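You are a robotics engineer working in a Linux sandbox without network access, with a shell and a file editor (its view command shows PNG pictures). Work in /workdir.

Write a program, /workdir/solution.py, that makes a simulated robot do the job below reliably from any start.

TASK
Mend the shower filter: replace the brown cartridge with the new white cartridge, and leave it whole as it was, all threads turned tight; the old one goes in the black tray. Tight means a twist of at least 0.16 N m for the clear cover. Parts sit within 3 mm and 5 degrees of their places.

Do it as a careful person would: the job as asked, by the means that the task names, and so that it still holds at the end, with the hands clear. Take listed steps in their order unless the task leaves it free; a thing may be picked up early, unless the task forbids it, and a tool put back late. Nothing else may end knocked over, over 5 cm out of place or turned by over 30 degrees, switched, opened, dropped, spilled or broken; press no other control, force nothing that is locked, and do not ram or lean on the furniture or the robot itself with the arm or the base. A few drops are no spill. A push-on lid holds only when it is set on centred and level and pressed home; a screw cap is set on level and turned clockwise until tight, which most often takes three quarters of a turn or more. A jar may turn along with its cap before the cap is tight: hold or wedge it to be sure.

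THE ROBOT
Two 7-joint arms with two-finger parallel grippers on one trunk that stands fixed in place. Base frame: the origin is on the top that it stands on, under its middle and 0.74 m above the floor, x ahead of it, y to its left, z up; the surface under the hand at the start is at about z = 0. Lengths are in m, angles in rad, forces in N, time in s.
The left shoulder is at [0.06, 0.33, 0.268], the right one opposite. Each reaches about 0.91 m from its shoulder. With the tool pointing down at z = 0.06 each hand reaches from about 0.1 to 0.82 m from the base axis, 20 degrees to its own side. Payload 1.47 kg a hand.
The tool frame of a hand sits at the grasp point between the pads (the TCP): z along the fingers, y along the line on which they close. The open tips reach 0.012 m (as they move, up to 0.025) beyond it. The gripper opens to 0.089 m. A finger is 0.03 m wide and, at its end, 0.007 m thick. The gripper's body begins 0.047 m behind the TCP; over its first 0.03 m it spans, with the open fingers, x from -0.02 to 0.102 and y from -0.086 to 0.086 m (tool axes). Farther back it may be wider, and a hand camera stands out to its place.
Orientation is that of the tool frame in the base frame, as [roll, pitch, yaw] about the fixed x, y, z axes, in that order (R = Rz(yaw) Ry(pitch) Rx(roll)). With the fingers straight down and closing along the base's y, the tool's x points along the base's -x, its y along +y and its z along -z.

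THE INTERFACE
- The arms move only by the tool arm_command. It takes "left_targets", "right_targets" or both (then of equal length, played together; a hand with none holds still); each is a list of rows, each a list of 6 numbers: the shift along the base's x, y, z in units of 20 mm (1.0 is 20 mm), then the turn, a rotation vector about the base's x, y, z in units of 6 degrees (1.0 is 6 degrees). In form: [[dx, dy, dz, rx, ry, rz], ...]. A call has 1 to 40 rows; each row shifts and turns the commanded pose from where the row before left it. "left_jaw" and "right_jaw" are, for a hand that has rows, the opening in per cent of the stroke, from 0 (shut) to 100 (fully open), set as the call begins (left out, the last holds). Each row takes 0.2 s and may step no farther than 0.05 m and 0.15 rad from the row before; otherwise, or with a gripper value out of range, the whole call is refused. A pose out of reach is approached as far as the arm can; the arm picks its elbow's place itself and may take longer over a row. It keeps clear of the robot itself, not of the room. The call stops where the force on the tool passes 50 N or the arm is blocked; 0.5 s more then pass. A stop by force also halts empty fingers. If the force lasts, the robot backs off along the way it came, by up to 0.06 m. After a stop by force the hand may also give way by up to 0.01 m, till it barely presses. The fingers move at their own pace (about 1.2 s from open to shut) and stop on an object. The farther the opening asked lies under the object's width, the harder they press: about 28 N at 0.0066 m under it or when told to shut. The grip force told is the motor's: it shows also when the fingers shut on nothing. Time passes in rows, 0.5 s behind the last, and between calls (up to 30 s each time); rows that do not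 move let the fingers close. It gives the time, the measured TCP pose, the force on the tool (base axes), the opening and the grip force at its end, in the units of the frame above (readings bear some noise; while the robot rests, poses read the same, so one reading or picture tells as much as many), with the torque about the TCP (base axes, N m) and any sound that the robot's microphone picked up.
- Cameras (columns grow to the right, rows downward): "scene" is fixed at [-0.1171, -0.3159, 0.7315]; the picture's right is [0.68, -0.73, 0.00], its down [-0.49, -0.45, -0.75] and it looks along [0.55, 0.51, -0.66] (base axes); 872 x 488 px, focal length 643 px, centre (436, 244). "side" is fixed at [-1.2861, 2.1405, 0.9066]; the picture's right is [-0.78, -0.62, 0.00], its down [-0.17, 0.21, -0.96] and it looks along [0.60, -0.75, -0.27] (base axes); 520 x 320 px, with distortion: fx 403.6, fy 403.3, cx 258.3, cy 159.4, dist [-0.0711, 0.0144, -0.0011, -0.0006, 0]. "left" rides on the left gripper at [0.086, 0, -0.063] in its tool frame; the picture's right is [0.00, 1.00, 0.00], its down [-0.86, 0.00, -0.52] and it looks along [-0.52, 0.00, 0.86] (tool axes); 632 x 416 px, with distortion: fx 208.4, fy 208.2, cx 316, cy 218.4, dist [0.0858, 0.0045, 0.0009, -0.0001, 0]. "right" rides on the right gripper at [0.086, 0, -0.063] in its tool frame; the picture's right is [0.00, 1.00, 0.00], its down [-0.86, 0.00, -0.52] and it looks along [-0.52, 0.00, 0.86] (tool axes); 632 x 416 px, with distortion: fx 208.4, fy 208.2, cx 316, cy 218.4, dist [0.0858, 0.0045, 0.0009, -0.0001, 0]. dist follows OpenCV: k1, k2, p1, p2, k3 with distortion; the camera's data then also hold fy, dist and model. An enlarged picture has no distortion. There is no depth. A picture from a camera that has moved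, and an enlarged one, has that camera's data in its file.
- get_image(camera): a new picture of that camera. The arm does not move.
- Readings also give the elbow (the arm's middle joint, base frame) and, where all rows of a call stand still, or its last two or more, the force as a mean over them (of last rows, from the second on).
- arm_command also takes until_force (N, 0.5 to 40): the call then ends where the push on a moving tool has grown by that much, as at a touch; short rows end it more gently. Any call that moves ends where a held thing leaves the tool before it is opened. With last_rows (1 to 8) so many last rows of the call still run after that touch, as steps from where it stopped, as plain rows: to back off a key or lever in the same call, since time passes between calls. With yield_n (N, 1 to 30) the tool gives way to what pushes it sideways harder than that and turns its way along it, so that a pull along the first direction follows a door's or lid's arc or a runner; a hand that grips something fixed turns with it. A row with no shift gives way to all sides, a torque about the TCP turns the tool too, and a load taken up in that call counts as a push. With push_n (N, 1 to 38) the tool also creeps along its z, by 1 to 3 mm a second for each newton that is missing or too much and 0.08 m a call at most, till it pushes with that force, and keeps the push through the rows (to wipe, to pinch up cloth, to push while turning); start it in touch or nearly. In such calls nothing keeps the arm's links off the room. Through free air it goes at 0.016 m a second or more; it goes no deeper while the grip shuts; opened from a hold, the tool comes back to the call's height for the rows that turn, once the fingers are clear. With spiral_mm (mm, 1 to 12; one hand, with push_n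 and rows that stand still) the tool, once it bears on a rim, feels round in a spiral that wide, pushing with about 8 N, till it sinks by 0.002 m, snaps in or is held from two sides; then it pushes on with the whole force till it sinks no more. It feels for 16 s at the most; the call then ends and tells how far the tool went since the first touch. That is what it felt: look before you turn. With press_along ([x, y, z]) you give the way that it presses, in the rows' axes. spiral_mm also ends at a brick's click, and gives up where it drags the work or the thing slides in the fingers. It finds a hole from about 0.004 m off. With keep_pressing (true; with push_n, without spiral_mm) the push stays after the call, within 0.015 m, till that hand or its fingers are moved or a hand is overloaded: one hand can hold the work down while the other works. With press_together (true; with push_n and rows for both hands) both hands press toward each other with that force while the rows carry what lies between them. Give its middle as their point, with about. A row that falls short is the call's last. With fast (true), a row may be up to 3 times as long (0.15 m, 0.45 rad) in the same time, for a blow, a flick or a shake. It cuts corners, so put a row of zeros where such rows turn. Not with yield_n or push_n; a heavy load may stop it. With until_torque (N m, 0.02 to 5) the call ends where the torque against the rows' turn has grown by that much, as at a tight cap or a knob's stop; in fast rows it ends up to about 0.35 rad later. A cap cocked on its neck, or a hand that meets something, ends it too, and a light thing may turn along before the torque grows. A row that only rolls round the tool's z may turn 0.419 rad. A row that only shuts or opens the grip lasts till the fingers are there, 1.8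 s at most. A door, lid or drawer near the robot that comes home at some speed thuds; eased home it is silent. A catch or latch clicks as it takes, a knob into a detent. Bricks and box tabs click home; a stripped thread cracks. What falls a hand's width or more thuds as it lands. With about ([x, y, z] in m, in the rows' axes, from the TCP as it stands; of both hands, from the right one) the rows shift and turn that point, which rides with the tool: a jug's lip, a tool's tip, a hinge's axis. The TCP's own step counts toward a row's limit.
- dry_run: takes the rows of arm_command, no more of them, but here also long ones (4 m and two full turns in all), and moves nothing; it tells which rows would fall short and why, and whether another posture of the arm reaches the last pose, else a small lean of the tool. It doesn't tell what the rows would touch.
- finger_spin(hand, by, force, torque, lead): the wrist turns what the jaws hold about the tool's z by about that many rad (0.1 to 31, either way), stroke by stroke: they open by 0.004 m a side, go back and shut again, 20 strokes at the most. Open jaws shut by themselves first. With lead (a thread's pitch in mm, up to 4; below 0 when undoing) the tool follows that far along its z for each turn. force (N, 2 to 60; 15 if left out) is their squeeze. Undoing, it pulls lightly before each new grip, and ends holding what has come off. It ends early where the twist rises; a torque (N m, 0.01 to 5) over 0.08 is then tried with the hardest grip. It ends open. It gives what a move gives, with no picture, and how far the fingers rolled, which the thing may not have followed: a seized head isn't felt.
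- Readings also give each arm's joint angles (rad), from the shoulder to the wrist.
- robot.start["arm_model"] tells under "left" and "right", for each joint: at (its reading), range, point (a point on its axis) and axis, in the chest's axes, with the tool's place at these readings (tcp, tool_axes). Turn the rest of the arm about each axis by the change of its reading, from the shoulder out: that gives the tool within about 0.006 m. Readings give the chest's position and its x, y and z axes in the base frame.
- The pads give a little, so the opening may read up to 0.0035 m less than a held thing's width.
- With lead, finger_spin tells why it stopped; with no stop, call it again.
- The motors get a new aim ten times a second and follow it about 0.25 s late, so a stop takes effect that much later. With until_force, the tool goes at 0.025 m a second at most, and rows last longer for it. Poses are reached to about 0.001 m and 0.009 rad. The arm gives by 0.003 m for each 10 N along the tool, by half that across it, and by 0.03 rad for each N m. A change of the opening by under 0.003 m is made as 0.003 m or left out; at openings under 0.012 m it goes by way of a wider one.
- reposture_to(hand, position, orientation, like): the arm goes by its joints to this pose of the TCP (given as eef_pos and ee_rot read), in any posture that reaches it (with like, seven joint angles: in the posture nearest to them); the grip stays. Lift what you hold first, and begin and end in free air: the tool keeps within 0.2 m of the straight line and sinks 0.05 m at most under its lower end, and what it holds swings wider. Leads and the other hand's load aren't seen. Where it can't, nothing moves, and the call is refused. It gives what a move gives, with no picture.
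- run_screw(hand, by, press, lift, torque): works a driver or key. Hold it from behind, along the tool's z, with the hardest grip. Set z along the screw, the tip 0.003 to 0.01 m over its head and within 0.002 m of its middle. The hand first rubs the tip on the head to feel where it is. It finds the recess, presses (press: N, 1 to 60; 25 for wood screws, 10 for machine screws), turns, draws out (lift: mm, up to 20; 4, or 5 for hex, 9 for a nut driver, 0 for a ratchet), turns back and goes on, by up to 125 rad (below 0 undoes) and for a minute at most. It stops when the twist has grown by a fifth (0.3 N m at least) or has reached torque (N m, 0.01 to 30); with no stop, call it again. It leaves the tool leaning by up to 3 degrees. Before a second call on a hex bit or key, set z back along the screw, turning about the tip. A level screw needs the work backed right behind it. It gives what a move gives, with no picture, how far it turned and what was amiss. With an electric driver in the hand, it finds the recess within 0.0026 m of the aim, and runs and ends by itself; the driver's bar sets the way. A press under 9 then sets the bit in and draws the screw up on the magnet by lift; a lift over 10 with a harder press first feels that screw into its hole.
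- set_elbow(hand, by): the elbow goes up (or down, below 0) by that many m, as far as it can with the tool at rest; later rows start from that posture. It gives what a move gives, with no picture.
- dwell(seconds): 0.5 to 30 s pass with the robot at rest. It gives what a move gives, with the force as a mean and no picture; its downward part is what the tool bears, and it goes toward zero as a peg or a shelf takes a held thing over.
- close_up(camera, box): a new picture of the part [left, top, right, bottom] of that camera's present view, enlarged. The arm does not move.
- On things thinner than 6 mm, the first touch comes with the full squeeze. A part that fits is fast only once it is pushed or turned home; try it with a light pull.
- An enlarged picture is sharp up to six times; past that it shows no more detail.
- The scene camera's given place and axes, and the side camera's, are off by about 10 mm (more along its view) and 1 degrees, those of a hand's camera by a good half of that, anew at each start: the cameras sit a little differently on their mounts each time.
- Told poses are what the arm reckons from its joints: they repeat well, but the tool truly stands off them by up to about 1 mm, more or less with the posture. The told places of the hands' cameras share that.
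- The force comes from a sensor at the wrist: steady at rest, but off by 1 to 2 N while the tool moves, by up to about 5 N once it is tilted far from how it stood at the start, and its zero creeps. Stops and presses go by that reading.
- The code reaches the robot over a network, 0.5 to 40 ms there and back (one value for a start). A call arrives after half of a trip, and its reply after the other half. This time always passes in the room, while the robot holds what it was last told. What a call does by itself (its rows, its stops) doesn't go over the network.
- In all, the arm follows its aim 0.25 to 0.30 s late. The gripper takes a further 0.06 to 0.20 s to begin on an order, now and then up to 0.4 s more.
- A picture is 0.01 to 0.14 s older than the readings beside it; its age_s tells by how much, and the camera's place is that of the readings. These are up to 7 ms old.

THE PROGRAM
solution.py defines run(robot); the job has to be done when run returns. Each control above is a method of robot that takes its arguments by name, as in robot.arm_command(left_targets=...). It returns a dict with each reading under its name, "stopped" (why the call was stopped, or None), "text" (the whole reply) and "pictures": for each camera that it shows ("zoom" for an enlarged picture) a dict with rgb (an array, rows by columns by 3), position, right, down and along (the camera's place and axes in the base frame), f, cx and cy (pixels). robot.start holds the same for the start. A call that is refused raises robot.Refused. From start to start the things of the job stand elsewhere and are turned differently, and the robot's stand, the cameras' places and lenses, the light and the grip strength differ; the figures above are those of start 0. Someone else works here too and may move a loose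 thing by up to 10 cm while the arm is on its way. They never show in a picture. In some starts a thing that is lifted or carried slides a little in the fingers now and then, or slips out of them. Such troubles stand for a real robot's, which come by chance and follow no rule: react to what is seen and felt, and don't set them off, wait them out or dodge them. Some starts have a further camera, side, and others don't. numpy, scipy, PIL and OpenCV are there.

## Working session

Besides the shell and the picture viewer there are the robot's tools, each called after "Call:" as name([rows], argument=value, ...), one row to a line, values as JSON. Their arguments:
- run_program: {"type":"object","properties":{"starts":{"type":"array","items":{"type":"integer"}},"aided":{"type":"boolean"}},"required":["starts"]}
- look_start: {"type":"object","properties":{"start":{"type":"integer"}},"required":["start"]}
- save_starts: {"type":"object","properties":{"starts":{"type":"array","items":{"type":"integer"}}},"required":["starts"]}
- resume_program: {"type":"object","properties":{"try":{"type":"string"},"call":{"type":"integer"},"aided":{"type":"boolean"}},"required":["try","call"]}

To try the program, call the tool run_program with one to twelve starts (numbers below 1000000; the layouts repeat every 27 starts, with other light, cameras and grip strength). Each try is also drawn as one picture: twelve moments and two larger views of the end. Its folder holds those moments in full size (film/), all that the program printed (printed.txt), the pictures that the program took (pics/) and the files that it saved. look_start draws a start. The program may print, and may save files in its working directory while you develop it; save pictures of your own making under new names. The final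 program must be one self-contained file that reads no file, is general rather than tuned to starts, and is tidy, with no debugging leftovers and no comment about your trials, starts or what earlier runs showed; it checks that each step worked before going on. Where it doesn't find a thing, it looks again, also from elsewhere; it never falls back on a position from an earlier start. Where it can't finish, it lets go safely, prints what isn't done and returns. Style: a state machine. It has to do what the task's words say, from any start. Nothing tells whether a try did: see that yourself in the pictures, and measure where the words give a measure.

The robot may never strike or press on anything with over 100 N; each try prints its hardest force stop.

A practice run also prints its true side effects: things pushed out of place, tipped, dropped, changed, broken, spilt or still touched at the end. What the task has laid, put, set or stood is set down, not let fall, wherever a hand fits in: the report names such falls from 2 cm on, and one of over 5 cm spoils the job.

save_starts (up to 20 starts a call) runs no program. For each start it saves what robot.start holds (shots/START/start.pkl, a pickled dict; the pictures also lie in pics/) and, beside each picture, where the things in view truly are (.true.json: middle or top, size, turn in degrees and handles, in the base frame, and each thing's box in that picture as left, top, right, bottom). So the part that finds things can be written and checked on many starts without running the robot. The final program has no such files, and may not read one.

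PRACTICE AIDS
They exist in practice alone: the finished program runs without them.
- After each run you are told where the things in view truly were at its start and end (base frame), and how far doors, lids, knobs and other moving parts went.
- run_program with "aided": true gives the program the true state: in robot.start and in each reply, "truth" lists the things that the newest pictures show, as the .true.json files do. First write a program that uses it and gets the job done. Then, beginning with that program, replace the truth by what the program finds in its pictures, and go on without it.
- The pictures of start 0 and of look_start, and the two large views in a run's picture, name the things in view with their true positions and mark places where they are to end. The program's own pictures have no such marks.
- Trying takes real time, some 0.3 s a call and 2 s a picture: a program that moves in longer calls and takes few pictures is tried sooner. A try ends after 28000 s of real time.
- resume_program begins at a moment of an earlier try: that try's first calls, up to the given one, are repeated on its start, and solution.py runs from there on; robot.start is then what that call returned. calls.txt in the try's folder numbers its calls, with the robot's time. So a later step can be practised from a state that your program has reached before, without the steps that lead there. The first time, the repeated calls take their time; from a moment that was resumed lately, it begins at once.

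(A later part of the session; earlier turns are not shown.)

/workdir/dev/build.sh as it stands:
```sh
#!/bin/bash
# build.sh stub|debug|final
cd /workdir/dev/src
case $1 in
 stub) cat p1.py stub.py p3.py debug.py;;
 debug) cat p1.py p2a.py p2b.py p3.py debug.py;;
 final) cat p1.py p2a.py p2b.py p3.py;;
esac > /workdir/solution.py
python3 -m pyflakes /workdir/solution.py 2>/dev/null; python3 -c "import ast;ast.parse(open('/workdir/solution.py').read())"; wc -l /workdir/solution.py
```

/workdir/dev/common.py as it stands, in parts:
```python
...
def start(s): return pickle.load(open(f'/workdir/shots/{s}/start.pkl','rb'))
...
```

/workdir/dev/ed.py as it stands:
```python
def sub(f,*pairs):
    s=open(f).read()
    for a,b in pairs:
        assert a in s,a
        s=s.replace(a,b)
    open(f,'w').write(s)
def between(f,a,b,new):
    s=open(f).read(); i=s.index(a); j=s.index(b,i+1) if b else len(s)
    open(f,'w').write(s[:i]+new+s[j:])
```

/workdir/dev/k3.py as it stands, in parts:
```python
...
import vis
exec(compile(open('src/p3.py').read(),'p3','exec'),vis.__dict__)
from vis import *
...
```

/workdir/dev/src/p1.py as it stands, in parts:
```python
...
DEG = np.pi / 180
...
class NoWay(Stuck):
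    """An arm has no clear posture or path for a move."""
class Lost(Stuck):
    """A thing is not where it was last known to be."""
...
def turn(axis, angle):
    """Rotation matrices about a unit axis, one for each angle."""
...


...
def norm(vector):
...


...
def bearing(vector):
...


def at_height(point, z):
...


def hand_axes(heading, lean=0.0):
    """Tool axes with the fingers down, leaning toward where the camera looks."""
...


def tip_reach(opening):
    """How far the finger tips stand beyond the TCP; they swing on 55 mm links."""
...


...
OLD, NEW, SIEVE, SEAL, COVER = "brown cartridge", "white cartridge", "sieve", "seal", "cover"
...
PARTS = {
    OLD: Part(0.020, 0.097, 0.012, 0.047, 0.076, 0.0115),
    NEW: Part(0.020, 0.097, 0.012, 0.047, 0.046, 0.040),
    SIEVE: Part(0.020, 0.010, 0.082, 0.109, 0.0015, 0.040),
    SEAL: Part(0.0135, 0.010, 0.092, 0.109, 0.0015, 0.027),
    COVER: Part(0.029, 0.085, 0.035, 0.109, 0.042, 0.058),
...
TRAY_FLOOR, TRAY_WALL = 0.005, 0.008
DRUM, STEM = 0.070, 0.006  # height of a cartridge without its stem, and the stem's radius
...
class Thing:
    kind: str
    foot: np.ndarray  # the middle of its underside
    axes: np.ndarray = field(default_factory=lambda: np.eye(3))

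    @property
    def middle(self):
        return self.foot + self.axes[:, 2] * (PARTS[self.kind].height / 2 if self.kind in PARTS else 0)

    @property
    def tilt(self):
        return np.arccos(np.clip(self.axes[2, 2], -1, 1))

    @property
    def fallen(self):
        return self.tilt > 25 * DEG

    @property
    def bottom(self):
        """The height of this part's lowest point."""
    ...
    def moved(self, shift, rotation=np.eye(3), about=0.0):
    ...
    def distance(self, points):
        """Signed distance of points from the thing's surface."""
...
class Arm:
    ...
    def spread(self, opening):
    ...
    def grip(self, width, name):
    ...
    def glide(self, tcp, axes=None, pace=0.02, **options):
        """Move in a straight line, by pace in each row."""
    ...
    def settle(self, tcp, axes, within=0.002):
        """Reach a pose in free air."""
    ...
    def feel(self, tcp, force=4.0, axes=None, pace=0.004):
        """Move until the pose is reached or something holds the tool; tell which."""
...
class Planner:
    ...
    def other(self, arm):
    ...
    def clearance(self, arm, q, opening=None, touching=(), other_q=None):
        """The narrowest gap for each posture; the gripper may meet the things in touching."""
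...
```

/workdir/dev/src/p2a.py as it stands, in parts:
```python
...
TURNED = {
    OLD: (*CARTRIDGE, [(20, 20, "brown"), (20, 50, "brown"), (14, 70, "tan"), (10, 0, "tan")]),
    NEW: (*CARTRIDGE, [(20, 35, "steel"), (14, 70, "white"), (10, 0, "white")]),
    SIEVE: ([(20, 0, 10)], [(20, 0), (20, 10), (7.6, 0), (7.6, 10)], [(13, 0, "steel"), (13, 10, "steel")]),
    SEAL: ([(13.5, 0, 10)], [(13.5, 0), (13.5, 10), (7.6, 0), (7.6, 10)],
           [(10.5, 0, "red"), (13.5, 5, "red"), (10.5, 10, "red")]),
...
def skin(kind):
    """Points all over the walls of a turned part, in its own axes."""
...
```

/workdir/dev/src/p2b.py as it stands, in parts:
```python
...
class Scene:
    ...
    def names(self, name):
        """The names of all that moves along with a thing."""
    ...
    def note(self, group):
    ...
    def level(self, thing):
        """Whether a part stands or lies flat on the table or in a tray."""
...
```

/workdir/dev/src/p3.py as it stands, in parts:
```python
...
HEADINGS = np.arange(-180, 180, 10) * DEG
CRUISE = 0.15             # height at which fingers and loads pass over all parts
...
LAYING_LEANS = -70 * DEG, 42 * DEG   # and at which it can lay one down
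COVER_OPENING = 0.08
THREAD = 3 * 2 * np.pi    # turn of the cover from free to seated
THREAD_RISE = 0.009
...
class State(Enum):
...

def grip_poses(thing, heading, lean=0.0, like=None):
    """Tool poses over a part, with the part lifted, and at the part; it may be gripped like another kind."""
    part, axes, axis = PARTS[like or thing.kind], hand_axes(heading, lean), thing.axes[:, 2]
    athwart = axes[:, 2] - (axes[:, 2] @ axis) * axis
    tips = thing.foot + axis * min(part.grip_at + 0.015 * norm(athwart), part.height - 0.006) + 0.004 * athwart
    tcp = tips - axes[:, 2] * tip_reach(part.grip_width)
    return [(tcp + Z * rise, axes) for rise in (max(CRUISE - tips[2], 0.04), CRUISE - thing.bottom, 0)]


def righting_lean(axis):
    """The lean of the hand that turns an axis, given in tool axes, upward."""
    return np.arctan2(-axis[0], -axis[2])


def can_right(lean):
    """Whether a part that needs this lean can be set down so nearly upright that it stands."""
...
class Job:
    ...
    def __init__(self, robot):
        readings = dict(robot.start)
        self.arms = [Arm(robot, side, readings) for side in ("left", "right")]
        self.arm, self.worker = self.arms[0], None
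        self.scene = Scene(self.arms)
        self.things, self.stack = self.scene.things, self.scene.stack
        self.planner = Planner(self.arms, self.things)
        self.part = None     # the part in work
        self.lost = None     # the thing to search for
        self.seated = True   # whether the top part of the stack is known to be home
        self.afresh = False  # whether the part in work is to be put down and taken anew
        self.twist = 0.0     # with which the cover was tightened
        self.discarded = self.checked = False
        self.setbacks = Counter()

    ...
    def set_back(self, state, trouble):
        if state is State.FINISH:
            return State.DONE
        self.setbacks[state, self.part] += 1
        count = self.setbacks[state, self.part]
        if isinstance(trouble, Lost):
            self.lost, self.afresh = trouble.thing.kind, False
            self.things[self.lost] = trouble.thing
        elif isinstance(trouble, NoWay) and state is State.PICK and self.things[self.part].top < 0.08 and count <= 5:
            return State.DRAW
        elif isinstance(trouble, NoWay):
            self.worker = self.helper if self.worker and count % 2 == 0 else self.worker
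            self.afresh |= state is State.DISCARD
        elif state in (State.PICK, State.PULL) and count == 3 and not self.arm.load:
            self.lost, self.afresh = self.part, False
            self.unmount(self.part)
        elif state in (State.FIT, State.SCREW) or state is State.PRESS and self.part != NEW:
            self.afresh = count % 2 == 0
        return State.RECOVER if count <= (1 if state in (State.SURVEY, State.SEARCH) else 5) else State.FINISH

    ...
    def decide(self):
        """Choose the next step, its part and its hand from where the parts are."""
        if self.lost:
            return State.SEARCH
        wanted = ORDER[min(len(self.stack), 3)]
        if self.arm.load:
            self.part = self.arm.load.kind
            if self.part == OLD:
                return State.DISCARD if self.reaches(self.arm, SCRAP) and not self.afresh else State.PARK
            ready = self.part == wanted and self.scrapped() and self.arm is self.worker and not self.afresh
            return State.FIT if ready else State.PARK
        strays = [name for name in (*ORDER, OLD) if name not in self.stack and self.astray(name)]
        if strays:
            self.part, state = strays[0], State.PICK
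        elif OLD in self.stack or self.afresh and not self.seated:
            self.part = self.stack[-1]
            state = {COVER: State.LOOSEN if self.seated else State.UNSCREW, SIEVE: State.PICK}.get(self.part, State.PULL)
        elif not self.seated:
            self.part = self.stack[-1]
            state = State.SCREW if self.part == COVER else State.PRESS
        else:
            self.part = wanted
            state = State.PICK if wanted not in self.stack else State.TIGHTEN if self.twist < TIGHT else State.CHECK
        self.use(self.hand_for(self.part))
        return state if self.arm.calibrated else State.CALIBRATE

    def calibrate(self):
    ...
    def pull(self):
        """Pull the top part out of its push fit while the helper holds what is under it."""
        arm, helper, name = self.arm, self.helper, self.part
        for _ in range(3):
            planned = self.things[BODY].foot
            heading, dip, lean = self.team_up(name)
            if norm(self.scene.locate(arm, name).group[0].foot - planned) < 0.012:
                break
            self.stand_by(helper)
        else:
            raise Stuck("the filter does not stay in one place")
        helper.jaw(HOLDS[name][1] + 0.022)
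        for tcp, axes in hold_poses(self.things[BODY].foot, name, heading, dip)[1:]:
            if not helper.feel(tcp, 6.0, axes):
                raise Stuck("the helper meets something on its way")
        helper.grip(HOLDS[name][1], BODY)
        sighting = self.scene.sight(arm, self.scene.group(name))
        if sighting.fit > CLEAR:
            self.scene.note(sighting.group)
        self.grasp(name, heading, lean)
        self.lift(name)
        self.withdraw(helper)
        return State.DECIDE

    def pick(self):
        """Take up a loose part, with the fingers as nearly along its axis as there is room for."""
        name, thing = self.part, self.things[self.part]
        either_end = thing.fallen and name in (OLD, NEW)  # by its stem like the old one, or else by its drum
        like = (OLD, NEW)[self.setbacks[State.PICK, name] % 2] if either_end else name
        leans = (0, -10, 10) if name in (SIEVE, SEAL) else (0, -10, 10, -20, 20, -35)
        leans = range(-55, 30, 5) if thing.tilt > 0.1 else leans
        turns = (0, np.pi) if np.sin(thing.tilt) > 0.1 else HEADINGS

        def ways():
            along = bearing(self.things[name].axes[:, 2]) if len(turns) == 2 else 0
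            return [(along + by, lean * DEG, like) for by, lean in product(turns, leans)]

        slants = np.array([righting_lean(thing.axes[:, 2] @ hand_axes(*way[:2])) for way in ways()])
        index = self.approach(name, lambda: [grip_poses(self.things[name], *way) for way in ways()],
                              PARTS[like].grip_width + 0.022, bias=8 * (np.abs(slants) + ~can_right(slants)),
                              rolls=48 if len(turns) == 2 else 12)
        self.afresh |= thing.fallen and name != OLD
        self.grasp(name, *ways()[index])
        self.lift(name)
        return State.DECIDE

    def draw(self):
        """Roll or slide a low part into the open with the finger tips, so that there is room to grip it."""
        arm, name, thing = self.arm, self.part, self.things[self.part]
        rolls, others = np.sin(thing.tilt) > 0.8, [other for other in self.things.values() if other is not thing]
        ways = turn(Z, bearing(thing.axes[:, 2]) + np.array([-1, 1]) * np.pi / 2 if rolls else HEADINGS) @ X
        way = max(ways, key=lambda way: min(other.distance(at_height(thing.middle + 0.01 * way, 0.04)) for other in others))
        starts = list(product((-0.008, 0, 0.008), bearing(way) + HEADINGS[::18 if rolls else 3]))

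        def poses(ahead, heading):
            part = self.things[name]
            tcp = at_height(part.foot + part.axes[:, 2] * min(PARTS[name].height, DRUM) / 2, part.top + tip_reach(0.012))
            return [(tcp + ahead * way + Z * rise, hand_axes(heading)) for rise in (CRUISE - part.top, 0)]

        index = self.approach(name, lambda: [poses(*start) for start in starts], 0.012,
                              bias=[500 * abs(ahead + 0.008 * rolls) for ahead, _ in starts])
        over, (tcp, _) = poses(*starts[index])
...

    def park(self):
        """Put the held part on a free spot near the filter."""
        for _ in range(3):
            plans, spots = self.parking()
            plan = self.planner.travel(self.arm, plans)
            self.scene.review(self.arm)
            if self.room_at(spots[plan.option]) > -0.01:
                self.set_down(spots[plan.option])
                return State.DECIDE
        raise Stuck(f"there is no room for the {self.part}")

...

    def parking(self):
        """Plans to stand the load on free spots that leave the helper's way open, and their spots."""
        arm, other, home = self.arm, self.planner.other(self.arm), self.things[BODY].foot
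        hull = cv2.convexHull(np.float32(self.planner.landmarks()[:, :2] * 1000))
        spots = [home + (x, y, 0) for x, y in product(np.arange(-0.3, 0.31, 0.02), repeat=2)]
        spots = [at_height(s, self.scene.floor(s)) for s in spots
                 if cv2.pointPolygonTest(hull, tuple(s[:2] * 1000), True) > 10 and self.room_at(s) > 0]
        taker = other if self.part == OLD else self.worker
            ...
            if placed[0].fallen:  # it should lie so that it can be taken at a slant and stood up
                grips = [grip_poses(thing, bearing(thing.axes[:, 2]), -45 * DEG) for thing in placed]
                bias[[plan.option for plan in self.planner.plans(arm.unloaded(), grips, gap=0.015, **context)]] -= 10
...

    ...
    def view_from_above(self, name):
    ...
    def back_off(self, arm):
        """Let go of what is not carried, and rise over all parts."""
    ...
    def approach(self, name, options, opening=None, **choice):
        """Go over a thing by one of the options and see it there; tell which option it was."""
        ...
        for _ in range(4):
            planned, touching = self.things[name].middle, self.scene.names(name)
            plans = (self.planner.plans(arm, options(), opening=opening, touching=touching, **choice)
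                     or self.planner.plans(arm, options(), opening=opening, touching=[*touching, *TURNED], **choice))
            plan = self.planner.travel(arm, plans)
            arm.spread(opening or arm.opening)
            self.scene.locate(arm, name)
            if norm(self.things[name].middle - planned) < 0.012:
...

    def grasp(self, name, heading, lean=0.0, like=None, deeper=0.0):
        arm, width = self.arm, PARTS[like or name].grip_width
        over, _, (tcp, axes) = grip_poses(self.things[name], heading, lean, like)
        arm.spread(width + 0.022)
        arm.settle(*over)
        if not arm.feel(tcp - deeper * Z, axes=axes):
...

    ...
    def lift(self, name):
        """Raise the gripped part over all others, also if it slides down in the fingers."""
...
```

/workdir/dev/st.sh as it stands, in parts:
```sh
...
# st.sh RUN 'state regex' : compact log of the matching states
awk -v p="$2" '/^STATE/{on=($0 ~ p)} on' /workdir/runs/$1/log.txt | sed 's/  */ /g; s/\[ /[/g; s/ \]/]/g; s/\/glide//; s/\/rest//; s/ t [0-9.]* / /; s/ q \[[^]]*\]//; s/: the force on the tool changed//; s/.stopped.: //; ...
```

```bash
cd /workdir/dev; python3 - <<'E'
from ed import *
between('src/p3.py','def grip_poses(','def righting_lean','''def grip_poses(thing, heading, lean=0.0, cant=0.0, like=None):
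    """Tool poses over a part, with the part lifted, and at the part.

    The hand may be canted about the part's axis, and may grip it like another kind.
    """
    part, axis = PARTS[like or thing.kind], thing.axes[:, 2]
    axes, up = turn(axis, cant) @ hand_axes(heading, lean), turn(axis, cant) @ Z
    athwart = axes[:, 2] - (axes[:, 2] @ axis) * axis
    tips = thing.foot + axis * min(part.grip_at + 0.015 * norm(athwart), part.height - 0.006) + 0.004 * athwart
    tcp = tips - axes[:, 2] * tip_reach(part.grip_width)
    return [(tcp + rise, axes) for rise in (up * max(CRUISE - tips[2], 0.04), Z * (CRUISE - thing.bottom), 0)]


''')
between('src/p3.py','    def pick(self):','    def park(self):','''    def pick(self):
        """Take up a loose part; a fallen cartridge by its stem like the old one, or by its drum like the new one."""
        name, thing = self.part, self.things[self.part]
        likes = [OLD, NEW] if thing.fallen and name in (OLD, NEW) else [name]
        for like in reversed(likes) if self.setbacks[State.PICK, name] % 2 else likes:
            with suppress(NoWay):
                self.grasp(name, *self.reach_for(name, like))
                self.afresh |= thing.fallen and name != OLD
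                self.lift(name)
                return State.DECIDE
        raise NoWay(f"the hand has no room to grip the {name}")

    def draw(self):
        """Roll or slide a low part into the open with the finger tips, so that there is room to grip it."""
        arm, name, way = self.arm, self.part, self.way_out(self.things[self.part])
        rolls = abs(np.cross(self.things[name].axes[:, 2], way)[2]) > 0.7
        starts = list(product((-0.008, 0, 0.008), bearing(way) + HEADINGS[::18 if rolls else 9]))

        def poses(ahead, heading):
            thing = self.things[name]
            tips = at_height(thing.foot + thing.axes[:, 2] * min(PARTS[name].height, DRUM) / 2 + ahead * way, 0)
            return [(tips + Z * (height + tip_reach(0.012)), hand_axes(heading)) for height in (CRUISE, thing.top)]

        ahead, heading = starts[self.approach(name, lambda: [poses(*start) for start in starts], 0.012,
                                              bias=[500 * abs(start[0] + 0.008 * rolls) for start in starts])]
        over, (tcp, _) = poses(ahead, heading)
        arm.settle(*over)
        if arm.feel(tcp - 0.012 * Z, 3.0):
            raise Lost(self.things[name], "is not under the fingers")
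        shift = way * (0.014 - ahead if rolls else 0.03)  # a rolling part goes half as far as the fingers
        arm.glide(arm.tcp + shift * (1 + rolls), pace=0.003, push_n=4)
        self.back_off(arm)
        self.scene.shift(name, shift)
        self.view_from_above(name)
        return State.DECIDE

''')
sub('src/p3.py',
('''    def parking(self):''','''    def way_out(self, thing):
        """The direction in which a part gets the most room."""
        ways = turn(Z, bearing(thing.axes[:, 2]) + HEADINGS[::9 if thing.fallen else 1]) @ X
        ends = np.array([at_height(thing.foot + share * (thing.middle - thing.foot), 0.04) for share in (0.3, 1, 1.7)])
        gaps = [other.distance(ends + 0.01 * ways[:, None]) for other in self.things.values() if other is not thing]
        return ways[np.argmin((np.maximum(gaps, 0.005) ** -2).sum((0, 2)))]

    def parking(self):'''),
('''            planned, touching = self.things[name].middle, self.scene.names(name)
            plans = (self.planner.plans(arm, options(), opening=opening, touching=touching, **choice)
                     or self.planner.plans(arm, options(), opening=opening, touching=[*touching, *TURNED], **choice))
''','''            planned, touching = self.things[name].middle, self.scene.names(name)
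            plans = self.planner.plans(arm, options(), opening=opening, touching=touching, **choice)
            if not plans:  # then the hand may brush other parts, as little as it can
                plans = self.planner.plans(arm, options(), opening=opening, touching=[*touching, *TURNED], **choice)
                plans.sort(key=lambda p: p.cost - 1000 * self.planner.clearance(arm, p.postures, opening, touching).min())
'''),
('''    def grasp(self, name, heading, lean=0.0, like=None, deeper=0.0):
        arm, width = self.arm, PARTS[like or name].grip_width
        over, _, (tcp, axes) = grip_poses(self.things[name], heading, lean, like)
        arm.spread(width + 0.022)
''','''    def reach_for(self, name, like):
        """Go over a loose part, with the fingers as nearly along its axis as there is room for; tell the grip."""
        thing = self.things[name]
        askew, upright = np.sin(thing.tilt) > 0.1, thing.tilt < 0.1
        leans = (0, -10, 10) if name in (SIEVE, SEAL) else (0, -10, 10, -20, 20, -35)
        cants = (0, -15, 15) if askew and thing.fallen and self.setbacks[State.PICK, name] else (0,)
        angles = np.array(list(product(range(0, 360, 180 if askew else 10), leans if upright else range(-55, 30, 5), cants)))

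        def grips():
            return [(*way, like) for way in angles * DEG + X * askew * bearing(self.things[name].axes[:, 2])]

        slants = np.array([righting_lean(thing.axes[:, 2] @ hand_axes(*grip[:2])) for grip in grips()])
        index = self.approach(name, lambda: [grip_poses(self.things[name], *grip) for grip in grips()],
                              PARTS[like].grip_width + (0.014 if thing.fallen else 0.022), rolls=48 if askew else 12,
                              bias=8 * (np.abs(slants) + ~can_right(slants)) + 3 * (angles[:, 2] != 0))
        return grips()[index]

    def grasp(self, name, heading, lean=0.0, cant=0.0, like=None, deeper=0.0):
        arm, width = self.arm, PARTS[like or name].grip_width
        over, _, (tcp, axes) = grip_poses(self.things[name], heading, lean, cant, like)
'''),
('''            self.scene.note(sighting.group)
        self.grasp(name, heading, lean)
''','''            self.scene.note(sighting.group)
        arm.spread(PARTS[name].grip_width + 0.022)
        self.grasp(name, heading, lean)
'''))
E
./build.sh debug
```

```text
2017 /workdir/solution.py
```

Call:
resume_program(try="041_start2713", call=263, aided=true)

```text
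start 2713: the program ran to its end; ended at 565 s after 117 calls; force stops 0; side effects: filter old was dropped, not set down; picture: runs/046_start2713/film.png
truly, at the start (base frame, m): shower filter body middle [0.396, 0.09, 0.024], turned -64.0 degrees; white cartridge middle [0.3, 0.225, 0.054], turned -90.0 degrees; steel sieve middle [0.396, 0.09, 0.087], turned -64.0 degrees; red seal middle [0.396, 0.09, 0.097], turned -64.0 degrees; clear cover middle [0.396, 0.09, 0.078], turned -64.0 degrees; brown cartridge middle [0.396, 0.09, 0.061], turned -64.0 degrees; black tray top [0.309, -0.078, 0.005], turned -109.0 degrees; toy boat middle [0.25, 0.6, 0.018], turned -20.0 degrees; black tray middle [0.309, -0.078, 0.011], turned -109.0 degrees; yellow t-shirt middle [0.12, 0.784, 0.028], its own corners (two of the hem, then the upper outer ends) [[0.057, 0.802, 0.002], [0.086, 0.715, 0.002], [0.116, 0.688, 0.001], [0.076, 0.866, 0.001]], the middle of its top edge [0.22, 0.763, 0.002], 20% lying open; shower filter leaflet middle [0.589, 0.076, 0.133], turned -90.0 degrees; folding card middle [0.587, 0.84, 0.132], turned -90.0 degrees
truly, at the end (base frame, m): shower filter body middle [0.402, 0.083, 0.024], turned -34.0 degrees; white cartridge middle [0.297, 0.232, 0.054], turned -87.0 degrees; steel sieve middle [0.423, -0.156, 0.005], turned -23.0 degrees; red seal middle [0.223, 0.064, 0.005], turned -113.0 degrees; clear cover middle [0.163, 0.165, 0.043], turned -139.0 degrees; brown cartridge middle [0.441, 0.129, 0.02], turned -165.0 degrees; black tray top [0.309, -0.078, 0.005], turned -109.0 degrees; toy boat middle [0.25, 0.6, 0.018], turned -20.0 degrees; spares tray middle [0.325, 0.278, 0.008], turned -87.0 degrees
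pick: the hand has no room to grip the brown cartridge
pick: the hand has no room to grip the brown cartridge
pick: the hand has no room to grip the brown cartridge
pick: the fingers meet something over the brown cartridge
pick: the fingers meet something over the brown cartridge
pick: the fingers meet something over the brown cartridge
Not done: the white cartridge is not fitted; the sieve is not fitted; the seal is not fitted; the cover is not fitted; the brown cartridge is not in the black tray; the cover is not tightened.
SUMMARY calls 117 pictures 74 setbacks {('PICK', 'brown cartridge'): 6} cpu 49
```

Call:
resume_program(try="041_start2711", call=262, aided=true)

```text
start 2711: the program ran to its end; ended at 843 s after 402 calls; force stops 0; side effects: none; picture: runs/047_start2711/film.png
truly, at the start (base frame, m): shower filter body middle [0.3, 0.172, 0.024], turned -38.0 degrees; white cartridge middle [0.285, 0.331, 0.054], turned -89.0 degrees; steel sieve middle [0.3, 0.172, 0.087], turned -38.0 degrees; red seal middle [0.3, 0.172, 0.097], turned -38.0 degrees; clear cover middle [0.3, 0.172, 0.078], turned -38.0 degrees; brown cartridge middle [0.3, 0.172, 0.061], turned -38.0 degrees; black tray top [0.33, -0.074, 0.005], turned -108.0 degrees; shower filter leaflet middle [0.582, 0.179, 0.133], turned -85.0 degrees; black tray middle [0.33, -0.074, 0.011], turned -108.0 degrees; spares tray middle [0.314, 0.376, 0.008], turned -89.0 degrees
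truly, at the end (base frame, m): shower filter body middle [0.307, 0.164, 0.024], turned -89.0 degrees; white cartridge middle [0.306, 0.163, 0.061], turned -163.0 degrees; steel sieve middle [0.306, 0.163, 0.087], turned -161.0 degrees; red seal middle [0.306, 0.163, 0.097], turned -93.0 degrees; clear cover middle [0.307, 0.164, 0.078], turned 27.0 degrees; brown cartridge middle [0.332, -0.078, 0.054], turned -22.0 degrees; black tray top [0.33, -0.074, 0.005], turned -108.0 degrees; spares tray middle [0.314, 0.376, 0.008], turned -89.0 degrees; toy boat middle [0.25, 0.7, 0.018], turned -20.0 degrees
pick: the white cartridge slipped from the fingers
Done: the cartridge is replaced and the cover tightened with at least 0.22 N m.
SUMMARY calls 402 pictures 162 setbacks {('PICK', 'white cartridge'): 1} cpu 75
```

```bash
cd /workdir; awk '/STATE draw/{f=1} f' runs/046_start2713/log.txt | grep -E "STATE|  T |pick|reach_for|grasp" | grep -v -E "close_up|get_image" | sed 's/  */ /g; s/\[ /[/g; s/: the force on the tool changed//' | cut -c1-200 | head -48
```

```text
STATE draw brown cartridge left cpu 32
 T brown cartridge [0.467, 0.117, 0.02] -166.0 90
STATE pick brown cartridge left cpu 32
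pick: the hand has no room to grip the brown cartridge
STATE draw brown cartridge left cpu 36
 T white cartridge [0.297, 0.232, 0.054] -87.0 0
 T brown cartridge [0.465, 0.135, 0.02] -165.0 90
 T spares tray [0.325, 0.278, 0.008] -87.0 0
STATE pick brown cartridge left cpu 36
pick: the hand has no room to grip the brown cartridge
STATE draw brown cartridge left cpu 40
 T brown cartridge [0.441, 0.129, 0.02] -165.0 90
STATE pick brown cartridge left cpu 40
 #96 reach_for/approach/travel/swing l t 518.9 [0.4439 0.115 0.1741] F [0. -0.3 0. ] Mz 0.0 w 0.0118 0.0 q [0.4 -0. 0.1 2.2 0. 0.9 -0.8] {'unlike': array([-0.13, 0. , 0.13, -0. , 0. , 0. , -0. ])}
 #100 pick/grasp/feel/glide l t 526.9 [0.4443 0.1148 0.0689] F [-0.2 -0.4 1.2] Mz 0.0 w 0.0544 0.2 q [0.4 0.2 0.1 2.3 -0. 0.6 -0.8] {'stopped': 'row 28 )'}
 #101 pick/grasp/feel/glide l t 527.8 [0.4444 0.1149 0.069 ] F [0. -0.1 1. ] Mz -0.01 w 0.0544 0.4 q [0.4 0.2 0.1 2.3 -0. 0.6 -0.8] {'stopped': 'row 2 ( '}
pick: the fingers meet something over the brown cartridge
STATE recover brown cartridge left cpu 43
STATE pick brown cartridge left cpu 43
 #103 reach_for/approach/travel/swing l t 534.3 [0.4521 0.0883 0.1751] F [0. -0.4 0.2] Mz 0.0 w 0.054 0.0 q [0.4 0. 0.2 2.2 -0. 1. -0.7] {'unlike': array([-0.15, 0. , 0.15, -0. , -0.01, 0. , 0.01])}
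 #107 pick/grasp/feel/glide l t 542.9 [0.453 0.0884 0.0524] F [-0.2 -0.1 1.3] Mz 0.0 w 0.0252 0.7 q [0.4 0.3 0.2 2.3 -0.1 0.6 -0.7] {'stopped': 'row 33 )'}
 #108 pick/grasp/feel/glide l t 543.9 [0.453 0.0881 0.0524] F [-0.1 -0.2 0.8] Mz 0.0 w 0.0252 0.1 q [0.4 0.3 0.2 2.3 -0.1 0.6 -0.7] {'stopped': 'row 2 ( '}
pick: the fingers meet something over the brown cartridge
STATE recover brown cartridge left cpu 46
STATE pick brown cartridge left cpu 46
 #110 reach_for/approach/travel/swing l t 550.6 [0.4444 0.1146 0.1747] F [0.1 -0.5 0.3] Mz 0.01 w 0.0252 0.0 q [0.4 -0. 0.2 2.2 0. 0.9 -0.8] {'unlike': array([-0.16, 0. , 0.16, -0. , 0.01, 0. , -0. ])
 #114 pick/grasp/feel/glide l t 558.3 [0.444 0.1151 0.069 ] F [-0.2 -0.2 1.4] Mz 0.01 w 0.0544 0.3 q [0.4 0.2 0.2 2.3 -0. 0.6 -0.8] {'stopped': 'row 28 )'}
 #115 pick/grasp/feel/glide l t 559.3 [0.4442 0.1151 0.069 ] F [-0.4 -0.4 1.4] Mz -0.01 w 0.0544 0.2 q [0.4 0.2 0.2 2.3 -0. 0.6 -0.8] {'stopped': 'row 2 ( '}
pick: the fingers meet something over the brown cartridge
STATE finish brown cartridge left cpu 49
```

```bash
cd /workdir/dev; python3 - <<'E'
from ed import *
sub('src/p3.py',
('''def righting_lean(axis):''','''def grip_angles(thing):
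    """The headings, leans and cants of the hand at which a loose part may be gripped."""
    leans = (0, -10, 10) if thing.kind in (SIEVE, SEAL) else (0, -10, 10, -20, 20, -35)
    leans = leans if thing.tilt < 0.1 else range(-55, 30, 5)
    if np.sin(thing.tilt) < 0.1:
        return np.array(list(product(range(-180, 180, 10), leans, [0]))) * DEG
    return np.array(list(product((0, 180), leans, (0, -15, 15) if thing.fallen else [0]))) * DEG + X * thing.pointing


def grip_styles(thing):
    """Like which kinds a loose part may be gripped, each with the opening for it.

    A fallen cartridge is taken by its stem like the old one, or by its drum like the new one.
    """
    likes = (OLD, NEW) if thing.fallen and thing.kind in (OLD, NEW) else [thing.kind]
    return [(like, PARTS[like].grip_width + (0.014 if thing.fallen else 0.022)) for like in likes]


def righting_lean(axis):'''),
('''        elif isinstance(trouble, NoWay) and state is State.PICK and self.things[self.part].top < 0.08 and count <= 5:
            return State.DRAW
''',''),
('''        self.twist = 0.0     # with which the cover was tightened
''','''        self.twist = 0.0     # with which the cover was tightened
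        self.draws = 0       # how often a part was drawn toward the open
'''),
('''        return state if self.arm.calibrated else State.CALIBRATE
''','''        if not self.arm.calibrated:
            return State.CALIBRATE
        return State.DRAW if state is State.PICK and self.draws < 10 and self.way_out(self.part).any() else state
'''),
('self.way_out(self.things[self.part])\n','self.way_out(self.part)\n        self.draws += 1\n'),
('''way * (0.014 - ahead if rolls else 0.03)''','''way * (DRAWN - rolls * (ahead + 0.008))'''),
('''COVER_OPENING = 0.08
''','''DRAWN = 0.022             # how far one stroke of the finger tips moves a part
COVER_OPENING = 0.08
'''))
sub('src/p1.py',('''    @property
    def fallen(self):''','''    @property
    def pointing(self):
        """The bearing toward which it is tilted."""
        return bearing(self.axes[:, 2])

    @property
    def fallen(self):'''))
sub('src/p3.py',('grip_poses(thing, bearing(thing.axes[:, 2]), -45 * DEG)','grip_poses(thing, thing.pointing, -45 * DEG)'))
between('src/p3.py','    def pick(self):','    def draw(self):','''    def pick(self):
        """Take up a loose part."""
        name, thing = self.part, self.things[self.part]
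        styles = [style for style in grip_styles(thing) if self.can_grip(thing, *style)] or grip_styles(thing)
        like, opening = styles[self.setbacks[State.PICK, name] % len(styles)]
        angles = grip_angles(thing)

        def grips():
            return angles + X * (self.things[name].pointing - thing.pointing) * (np.sin(thing.tilt) > 0.1)

        # The fingers should be as nearly along the part's axis as there is room for.
        slants = np.array([righting_lean(thing.axes[:, 2] @ hand_axes(heading, lean)) for heading, lean, _ in angles])
        index = self.approach(name, lambda: [grip_poses(self.things[name], *grip, like) for grip in grips()], opening,
                              bias=8 * (np.abs(slants) + ~can_right(slants)) + 3 * (angles[:, 2] != 0),
                              rolls=48 if np.sin(thing.tilt) > 0.1 else 12)
        self.afresh |= thing.fallen and name != OLD
        self.grasp(name, *grips()[index], like)
        self.lift(name)
        return State.DECIDE

''')
between('src/p3.py','    def reach_for(','    def grasp(','')
between('src/p3.py','    def way_out(','    def parking(','''    def can_grip(self, thing, like, opening):
        options = [grip_poses(thing, *grip, like) for grip in grip_angles(thing)[::2]]
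        return bool(self.planner.plans(self.arm, options, opening=opening, touching=self.scene.names(thing.kind)))

    def way_out(self, name):
        """The first direction of the shortest way to a place where a low part can be gripped; zero for none."""
        thing, places = self.things[name], [(0 * X, 0 * X)]
        points = np.maximum(thing.foot + skin(name) @ thing.axes.T, (-np.inf, -np.inf, 2 * TRAY_FLOOR))

        def gap(shift):
            return min(0.002, *(other.distance(points + shift).min() for other in self.things.values() if other is not thing))

        for shift, first in places if thing.top < 0.08 and self.scene.level(thing) else ():
            if any(self.can_grip(thing.moved(shift), *style) for style in grip_styles(thing)):
                return first
            for way in turn(Z, thing.pointing + HEADINGS[::9]) @ X:
                further = shift + DRAWN * way
                if norm(further) < 0.08 and gap(further) > gap(0) - 0.002 and all(norm(further - s) > 0.01 for s, _ in places):
                    places.append((further, first if first.any() else way))
        return 0 * X

''')
E
./build.sh debug
```

```text
2048 /workdir/solution.py
```

Call:
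resume_program(try="041_start2713", call=263, aided=true)

```text
start 2713: the program ran to its end; ended at 504 s after 86 calls; force stops 0; side effects: filter old was dropped, not set down; picture: runs/048_start2713/film.png
truly, at the start (base frame, m): shower filter body middle [0.396, 0.09, 0.024], turned -64.0 degrees; white cartridge middle [0.3, 0.225, 0.054], turned -90.0 degrees; steel sieve middle [0.396, 0.09, 0.087], turned -64.0 degrees; red seal middle [0.396, 0.09, 0.097], turned -64.0 degrees; clear cover middle [0.396, 0.09, 0.078], turned -64.0 degrees; brown cartridge middle [0.396, 0.09, 0.061], turned -64.0 degrees; black tray top [0.309, -0.078, 0.005], turned -109.0 degrees; toy boat middle [0.25, 0.6, 0.018], turned -20.0 degrees; black tray middle [0.309, -0.078, 0.011], turned -109.0 degrees; yellow t-shirt middle [0.12, 0.784, 0.028], its own corners (two of the hem, then the upper outer ends) [[0.057, 0.802, 0.002], [0.086, 0.715, 0.002], [0.116, 0.688, 0.001], [0.076, 0.866, 0.001]], the middle of its top edge [0.22, 0.763, 0.002], 20% lying open; shower filter leaflet middle [0.589, 0.076, 0.133], turned -90.0 degrees; folding card middle [0.587, 0.84, 0.132], turned -90.0 degrees
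truly, at the end (base frame, m): shower filter body middle [0.402, 0.084, 0.024], turned -34.0 degrees; white cartridge middle [0.3, 0.225, 0.054], turned -90.0 degrees; steel sieve middle [0.423, -0.156, 0.005], turned -23.0 degrees; red seal middle [0.223, 0.064, 0.005], turned -113.0 degrees; clear cover middle [0.163, 0.165, 0.043], turned -139.0 degrees; brown cartridge middle [0.468, 0.109, 0.02], turned -166.0 degrees; black tray top [0.309, -0.078, 0.005], turned -109.0 degrees; toy boat middle [0.25, 0.6, 0.018], turned -20.0 degrees; spares tray middle [0.33, 0.27, 0.008], turned -90.0 degrees
pick: the left arm has no clear way
pick: the left arm has no clear way
pick: the right arm has no clear way
pick: the right arm has no clear way
pick: the left arm has no clear way
pick: the left arm has no clear way
Not done: the white cartridge is not fitted; the sieve is not fitted; the seal is not fitted; the cover is not fitted; the brown cartridge is not in the black tray; the cover is not tightened.
SUMMARY calls 86 pictures 67 setbacks {('PICK', 'brown cartridge'): 6} cpu 49
```

```bash
cd /workdir/dev; ls; ls ../runs | tail -8; cat build.sh; tail -40 ../runs/048_start2713/log.txt | cut -c1-220
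```

```text
a1.py
a2.py
bl.py
build.sh
c1.py
c2.py
common.py
ct.py
ct2.py
e.py
ed.py
exp.py
exp_state.pkl
f1.txt
f2.txt
fake.py
fakeall.sh
final_v1.txt
g.sh
g1.py
i1.py
k1.py
k2.py
k3.py
l1.py
l2.py
lf1.py
lf2.py
lf3.py
lf4.py
lf5.py
lf6.py
lg.sh
lib0.py
m.png
m0.png
m1.png
m2.png
mont.py
mounts.pkl
mounts2.pkl
ov.py
ov2.py
p3_old.py
rec.py
rel.py
resume.pkl
rs.py
sc.py
sheet.pkl
sk.py
src
src_v2
st.sh
surveys.pkl
t1.py
t2.py
t3.py
t4.py
t5.py
t6.py
t7.py
t8.py
t9.py
tw.py
v1.py
v2.py
v3.py
v4.py
v5.py
v6.py
v7.py
v8.py
v9.py
vis.py
vs.py
041_start2723
042_start2713
043_start2718
044_start2713
045_start2712
046_start2713
047_start2711
048_start2713
#!/bin/bash
# build.sh stub|debug|final
cd /workdir/dev/src
case $1 in
 stub) cat p1.py stub.py p3.py debug.py;;
 debug) cat p1.py p2a.py p2b.py p3.py debug.py;;
 final) cat p1.py p2a.py p2b.py p3.py;;
esac > /workdir/solution.py
python3 -m pyflakes /workdir/solution.py 2>/dev/null; python3 -c "import ast;ast.parse(open('/workdir/solution.py').read())"; wc -l /workdir/solution.py
STATE pick brown cartridge left cpu 35
pick: the left arm has no clear way
STATE recover brown cartridge left cpu 37
  #73 stand_by/look_from/travel/swing l t 481.9 [0.3299 0.4794 0.38  ] F [-0.1 -0.5  0.2] Mz 0.02 w 0.0118 0.1 q [-0.5 -0.6  0.   2.1 -0.   1.6  1.1] 
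STATE calibrate brown cartridge right cpu 37
  #74 calibrate/travel/swing/swing r t 484.2 [ 0.4911 -0.2507  0.2991] F [-0.1  0.  -0.3] Mz 0.0 w 0.0699 0.1 q [ 0.2 -0.1  0.   2.   0.   1.3  1.5] 
  #75 calibrate/travel/swing/swing r t 485.7 [0.4026 0.0814 0.1698] F [-0.3 -0.1 -0.5] Mz 0.01 w 0.0699 0.0 q [ 0.9  0.3  0.   1.9 -0.   1.   2. ] 
  #76 calibrate/locate/review/look get_image
      V sift 300 1.09 0.50 0.48 0.48 filte e[-3.2 -4.6] yaw 0
  #77 locate/find/sight/look close_up
      V sight fit 0.73 filte e[-2.4 -6. ] yaw 0 
  #78 calibrate/travel/swing r t 489.6 [0.3997 0.0774 0.1696] F [-0.4  0.1 -0.3] Mz 0.0 w 0.0699 0.0 q [ 0.8  0.3  0.1  1.9 -0.   1.   0. ] 
  #79 calibrate/locate/review/look get_image
      V sift 1849 0.26 0.15 0.14 0.13 sieve e[ 8.3 -8.3  0. ] tilt 0/0
  #80 review/find/sight/look close_up
      V sight fit 0.60 sieve e[ 7.8 -0.9  0. ] tilt 0/0 
      V sift 300 0.84 0.56 0.38 0.38 filte e[ 4.6 -5.9] yaw -9
  #81 locate/find/sight/look close_up
      V sight fit 0.62 filte e[ 6.5 -0.7] yaw -9 
  #82 calibrate/travel/swing r t 493.8 [0.409  0.0826 0.1703] F [-0.3  0.3 -0.3] Mz 0.0 w 0.0699 0.1 q [ 0.8  0.3  0.1  1.8 -0.   1.  -2. ] 
  #83 calibrate/locate/review/look get_image
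      V sift 300 1.05 0.61 0.59 0.58 filte e[-0.7  3.9] yaw -0
  #84 locate/find/sight/look close_up
      V sight fit 0.75 filte e[-1.9  5.7] yaw 0 
      V calibrate [-0.0035 -0.0015  0.0061 -0.0084 -0.0058 -0.0025] filte e[ 0.4 -0.3] yaw 0
STATE pick brown cartridge right cpu 40
pick: the right arm has no clear way
STATE recover brown cartridge right cpu 42
STATE pick brown cartridge right cpu 42
pick: the right arm has no clear way
STATE recover brown cartridge right cpu 44
  #85 look_from/travel/swing/swing r t 501.8 [ 0.4931 -0.2519  0.2999] F [-0.3  0.3 -0.2] Mz 0.0 w 0.0699 0.2 q [ 0.2 -0.1 -0.   2.  -0.   1.3 -0.5] 
  #86 look_from/travel/swing/swing r t 504.3 [ 0.3302 -0.4798  0.38  ] F [-0.3  0.  -0.2] Mz 0.0 w 0.0699 0.0 q [-0.5 -0.5 -0.   2.1  0.   1.6  1.1] 
STATE pick brown cartridge left cpu 44
pick: the left arm has no clear way
STATE recover brown cartridge left cpu 46
STATE pick brown cartridge left cpu 47
pick: the left arm has no clear way
STATE finish brown cartridge left cpu 49
Not done: the white cartridge is not fitted; the sieve is not fitted; the seal is not fitted; the cover is not fitted; the brown cartridge is not in the black tray; the cover is not tightened.
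```

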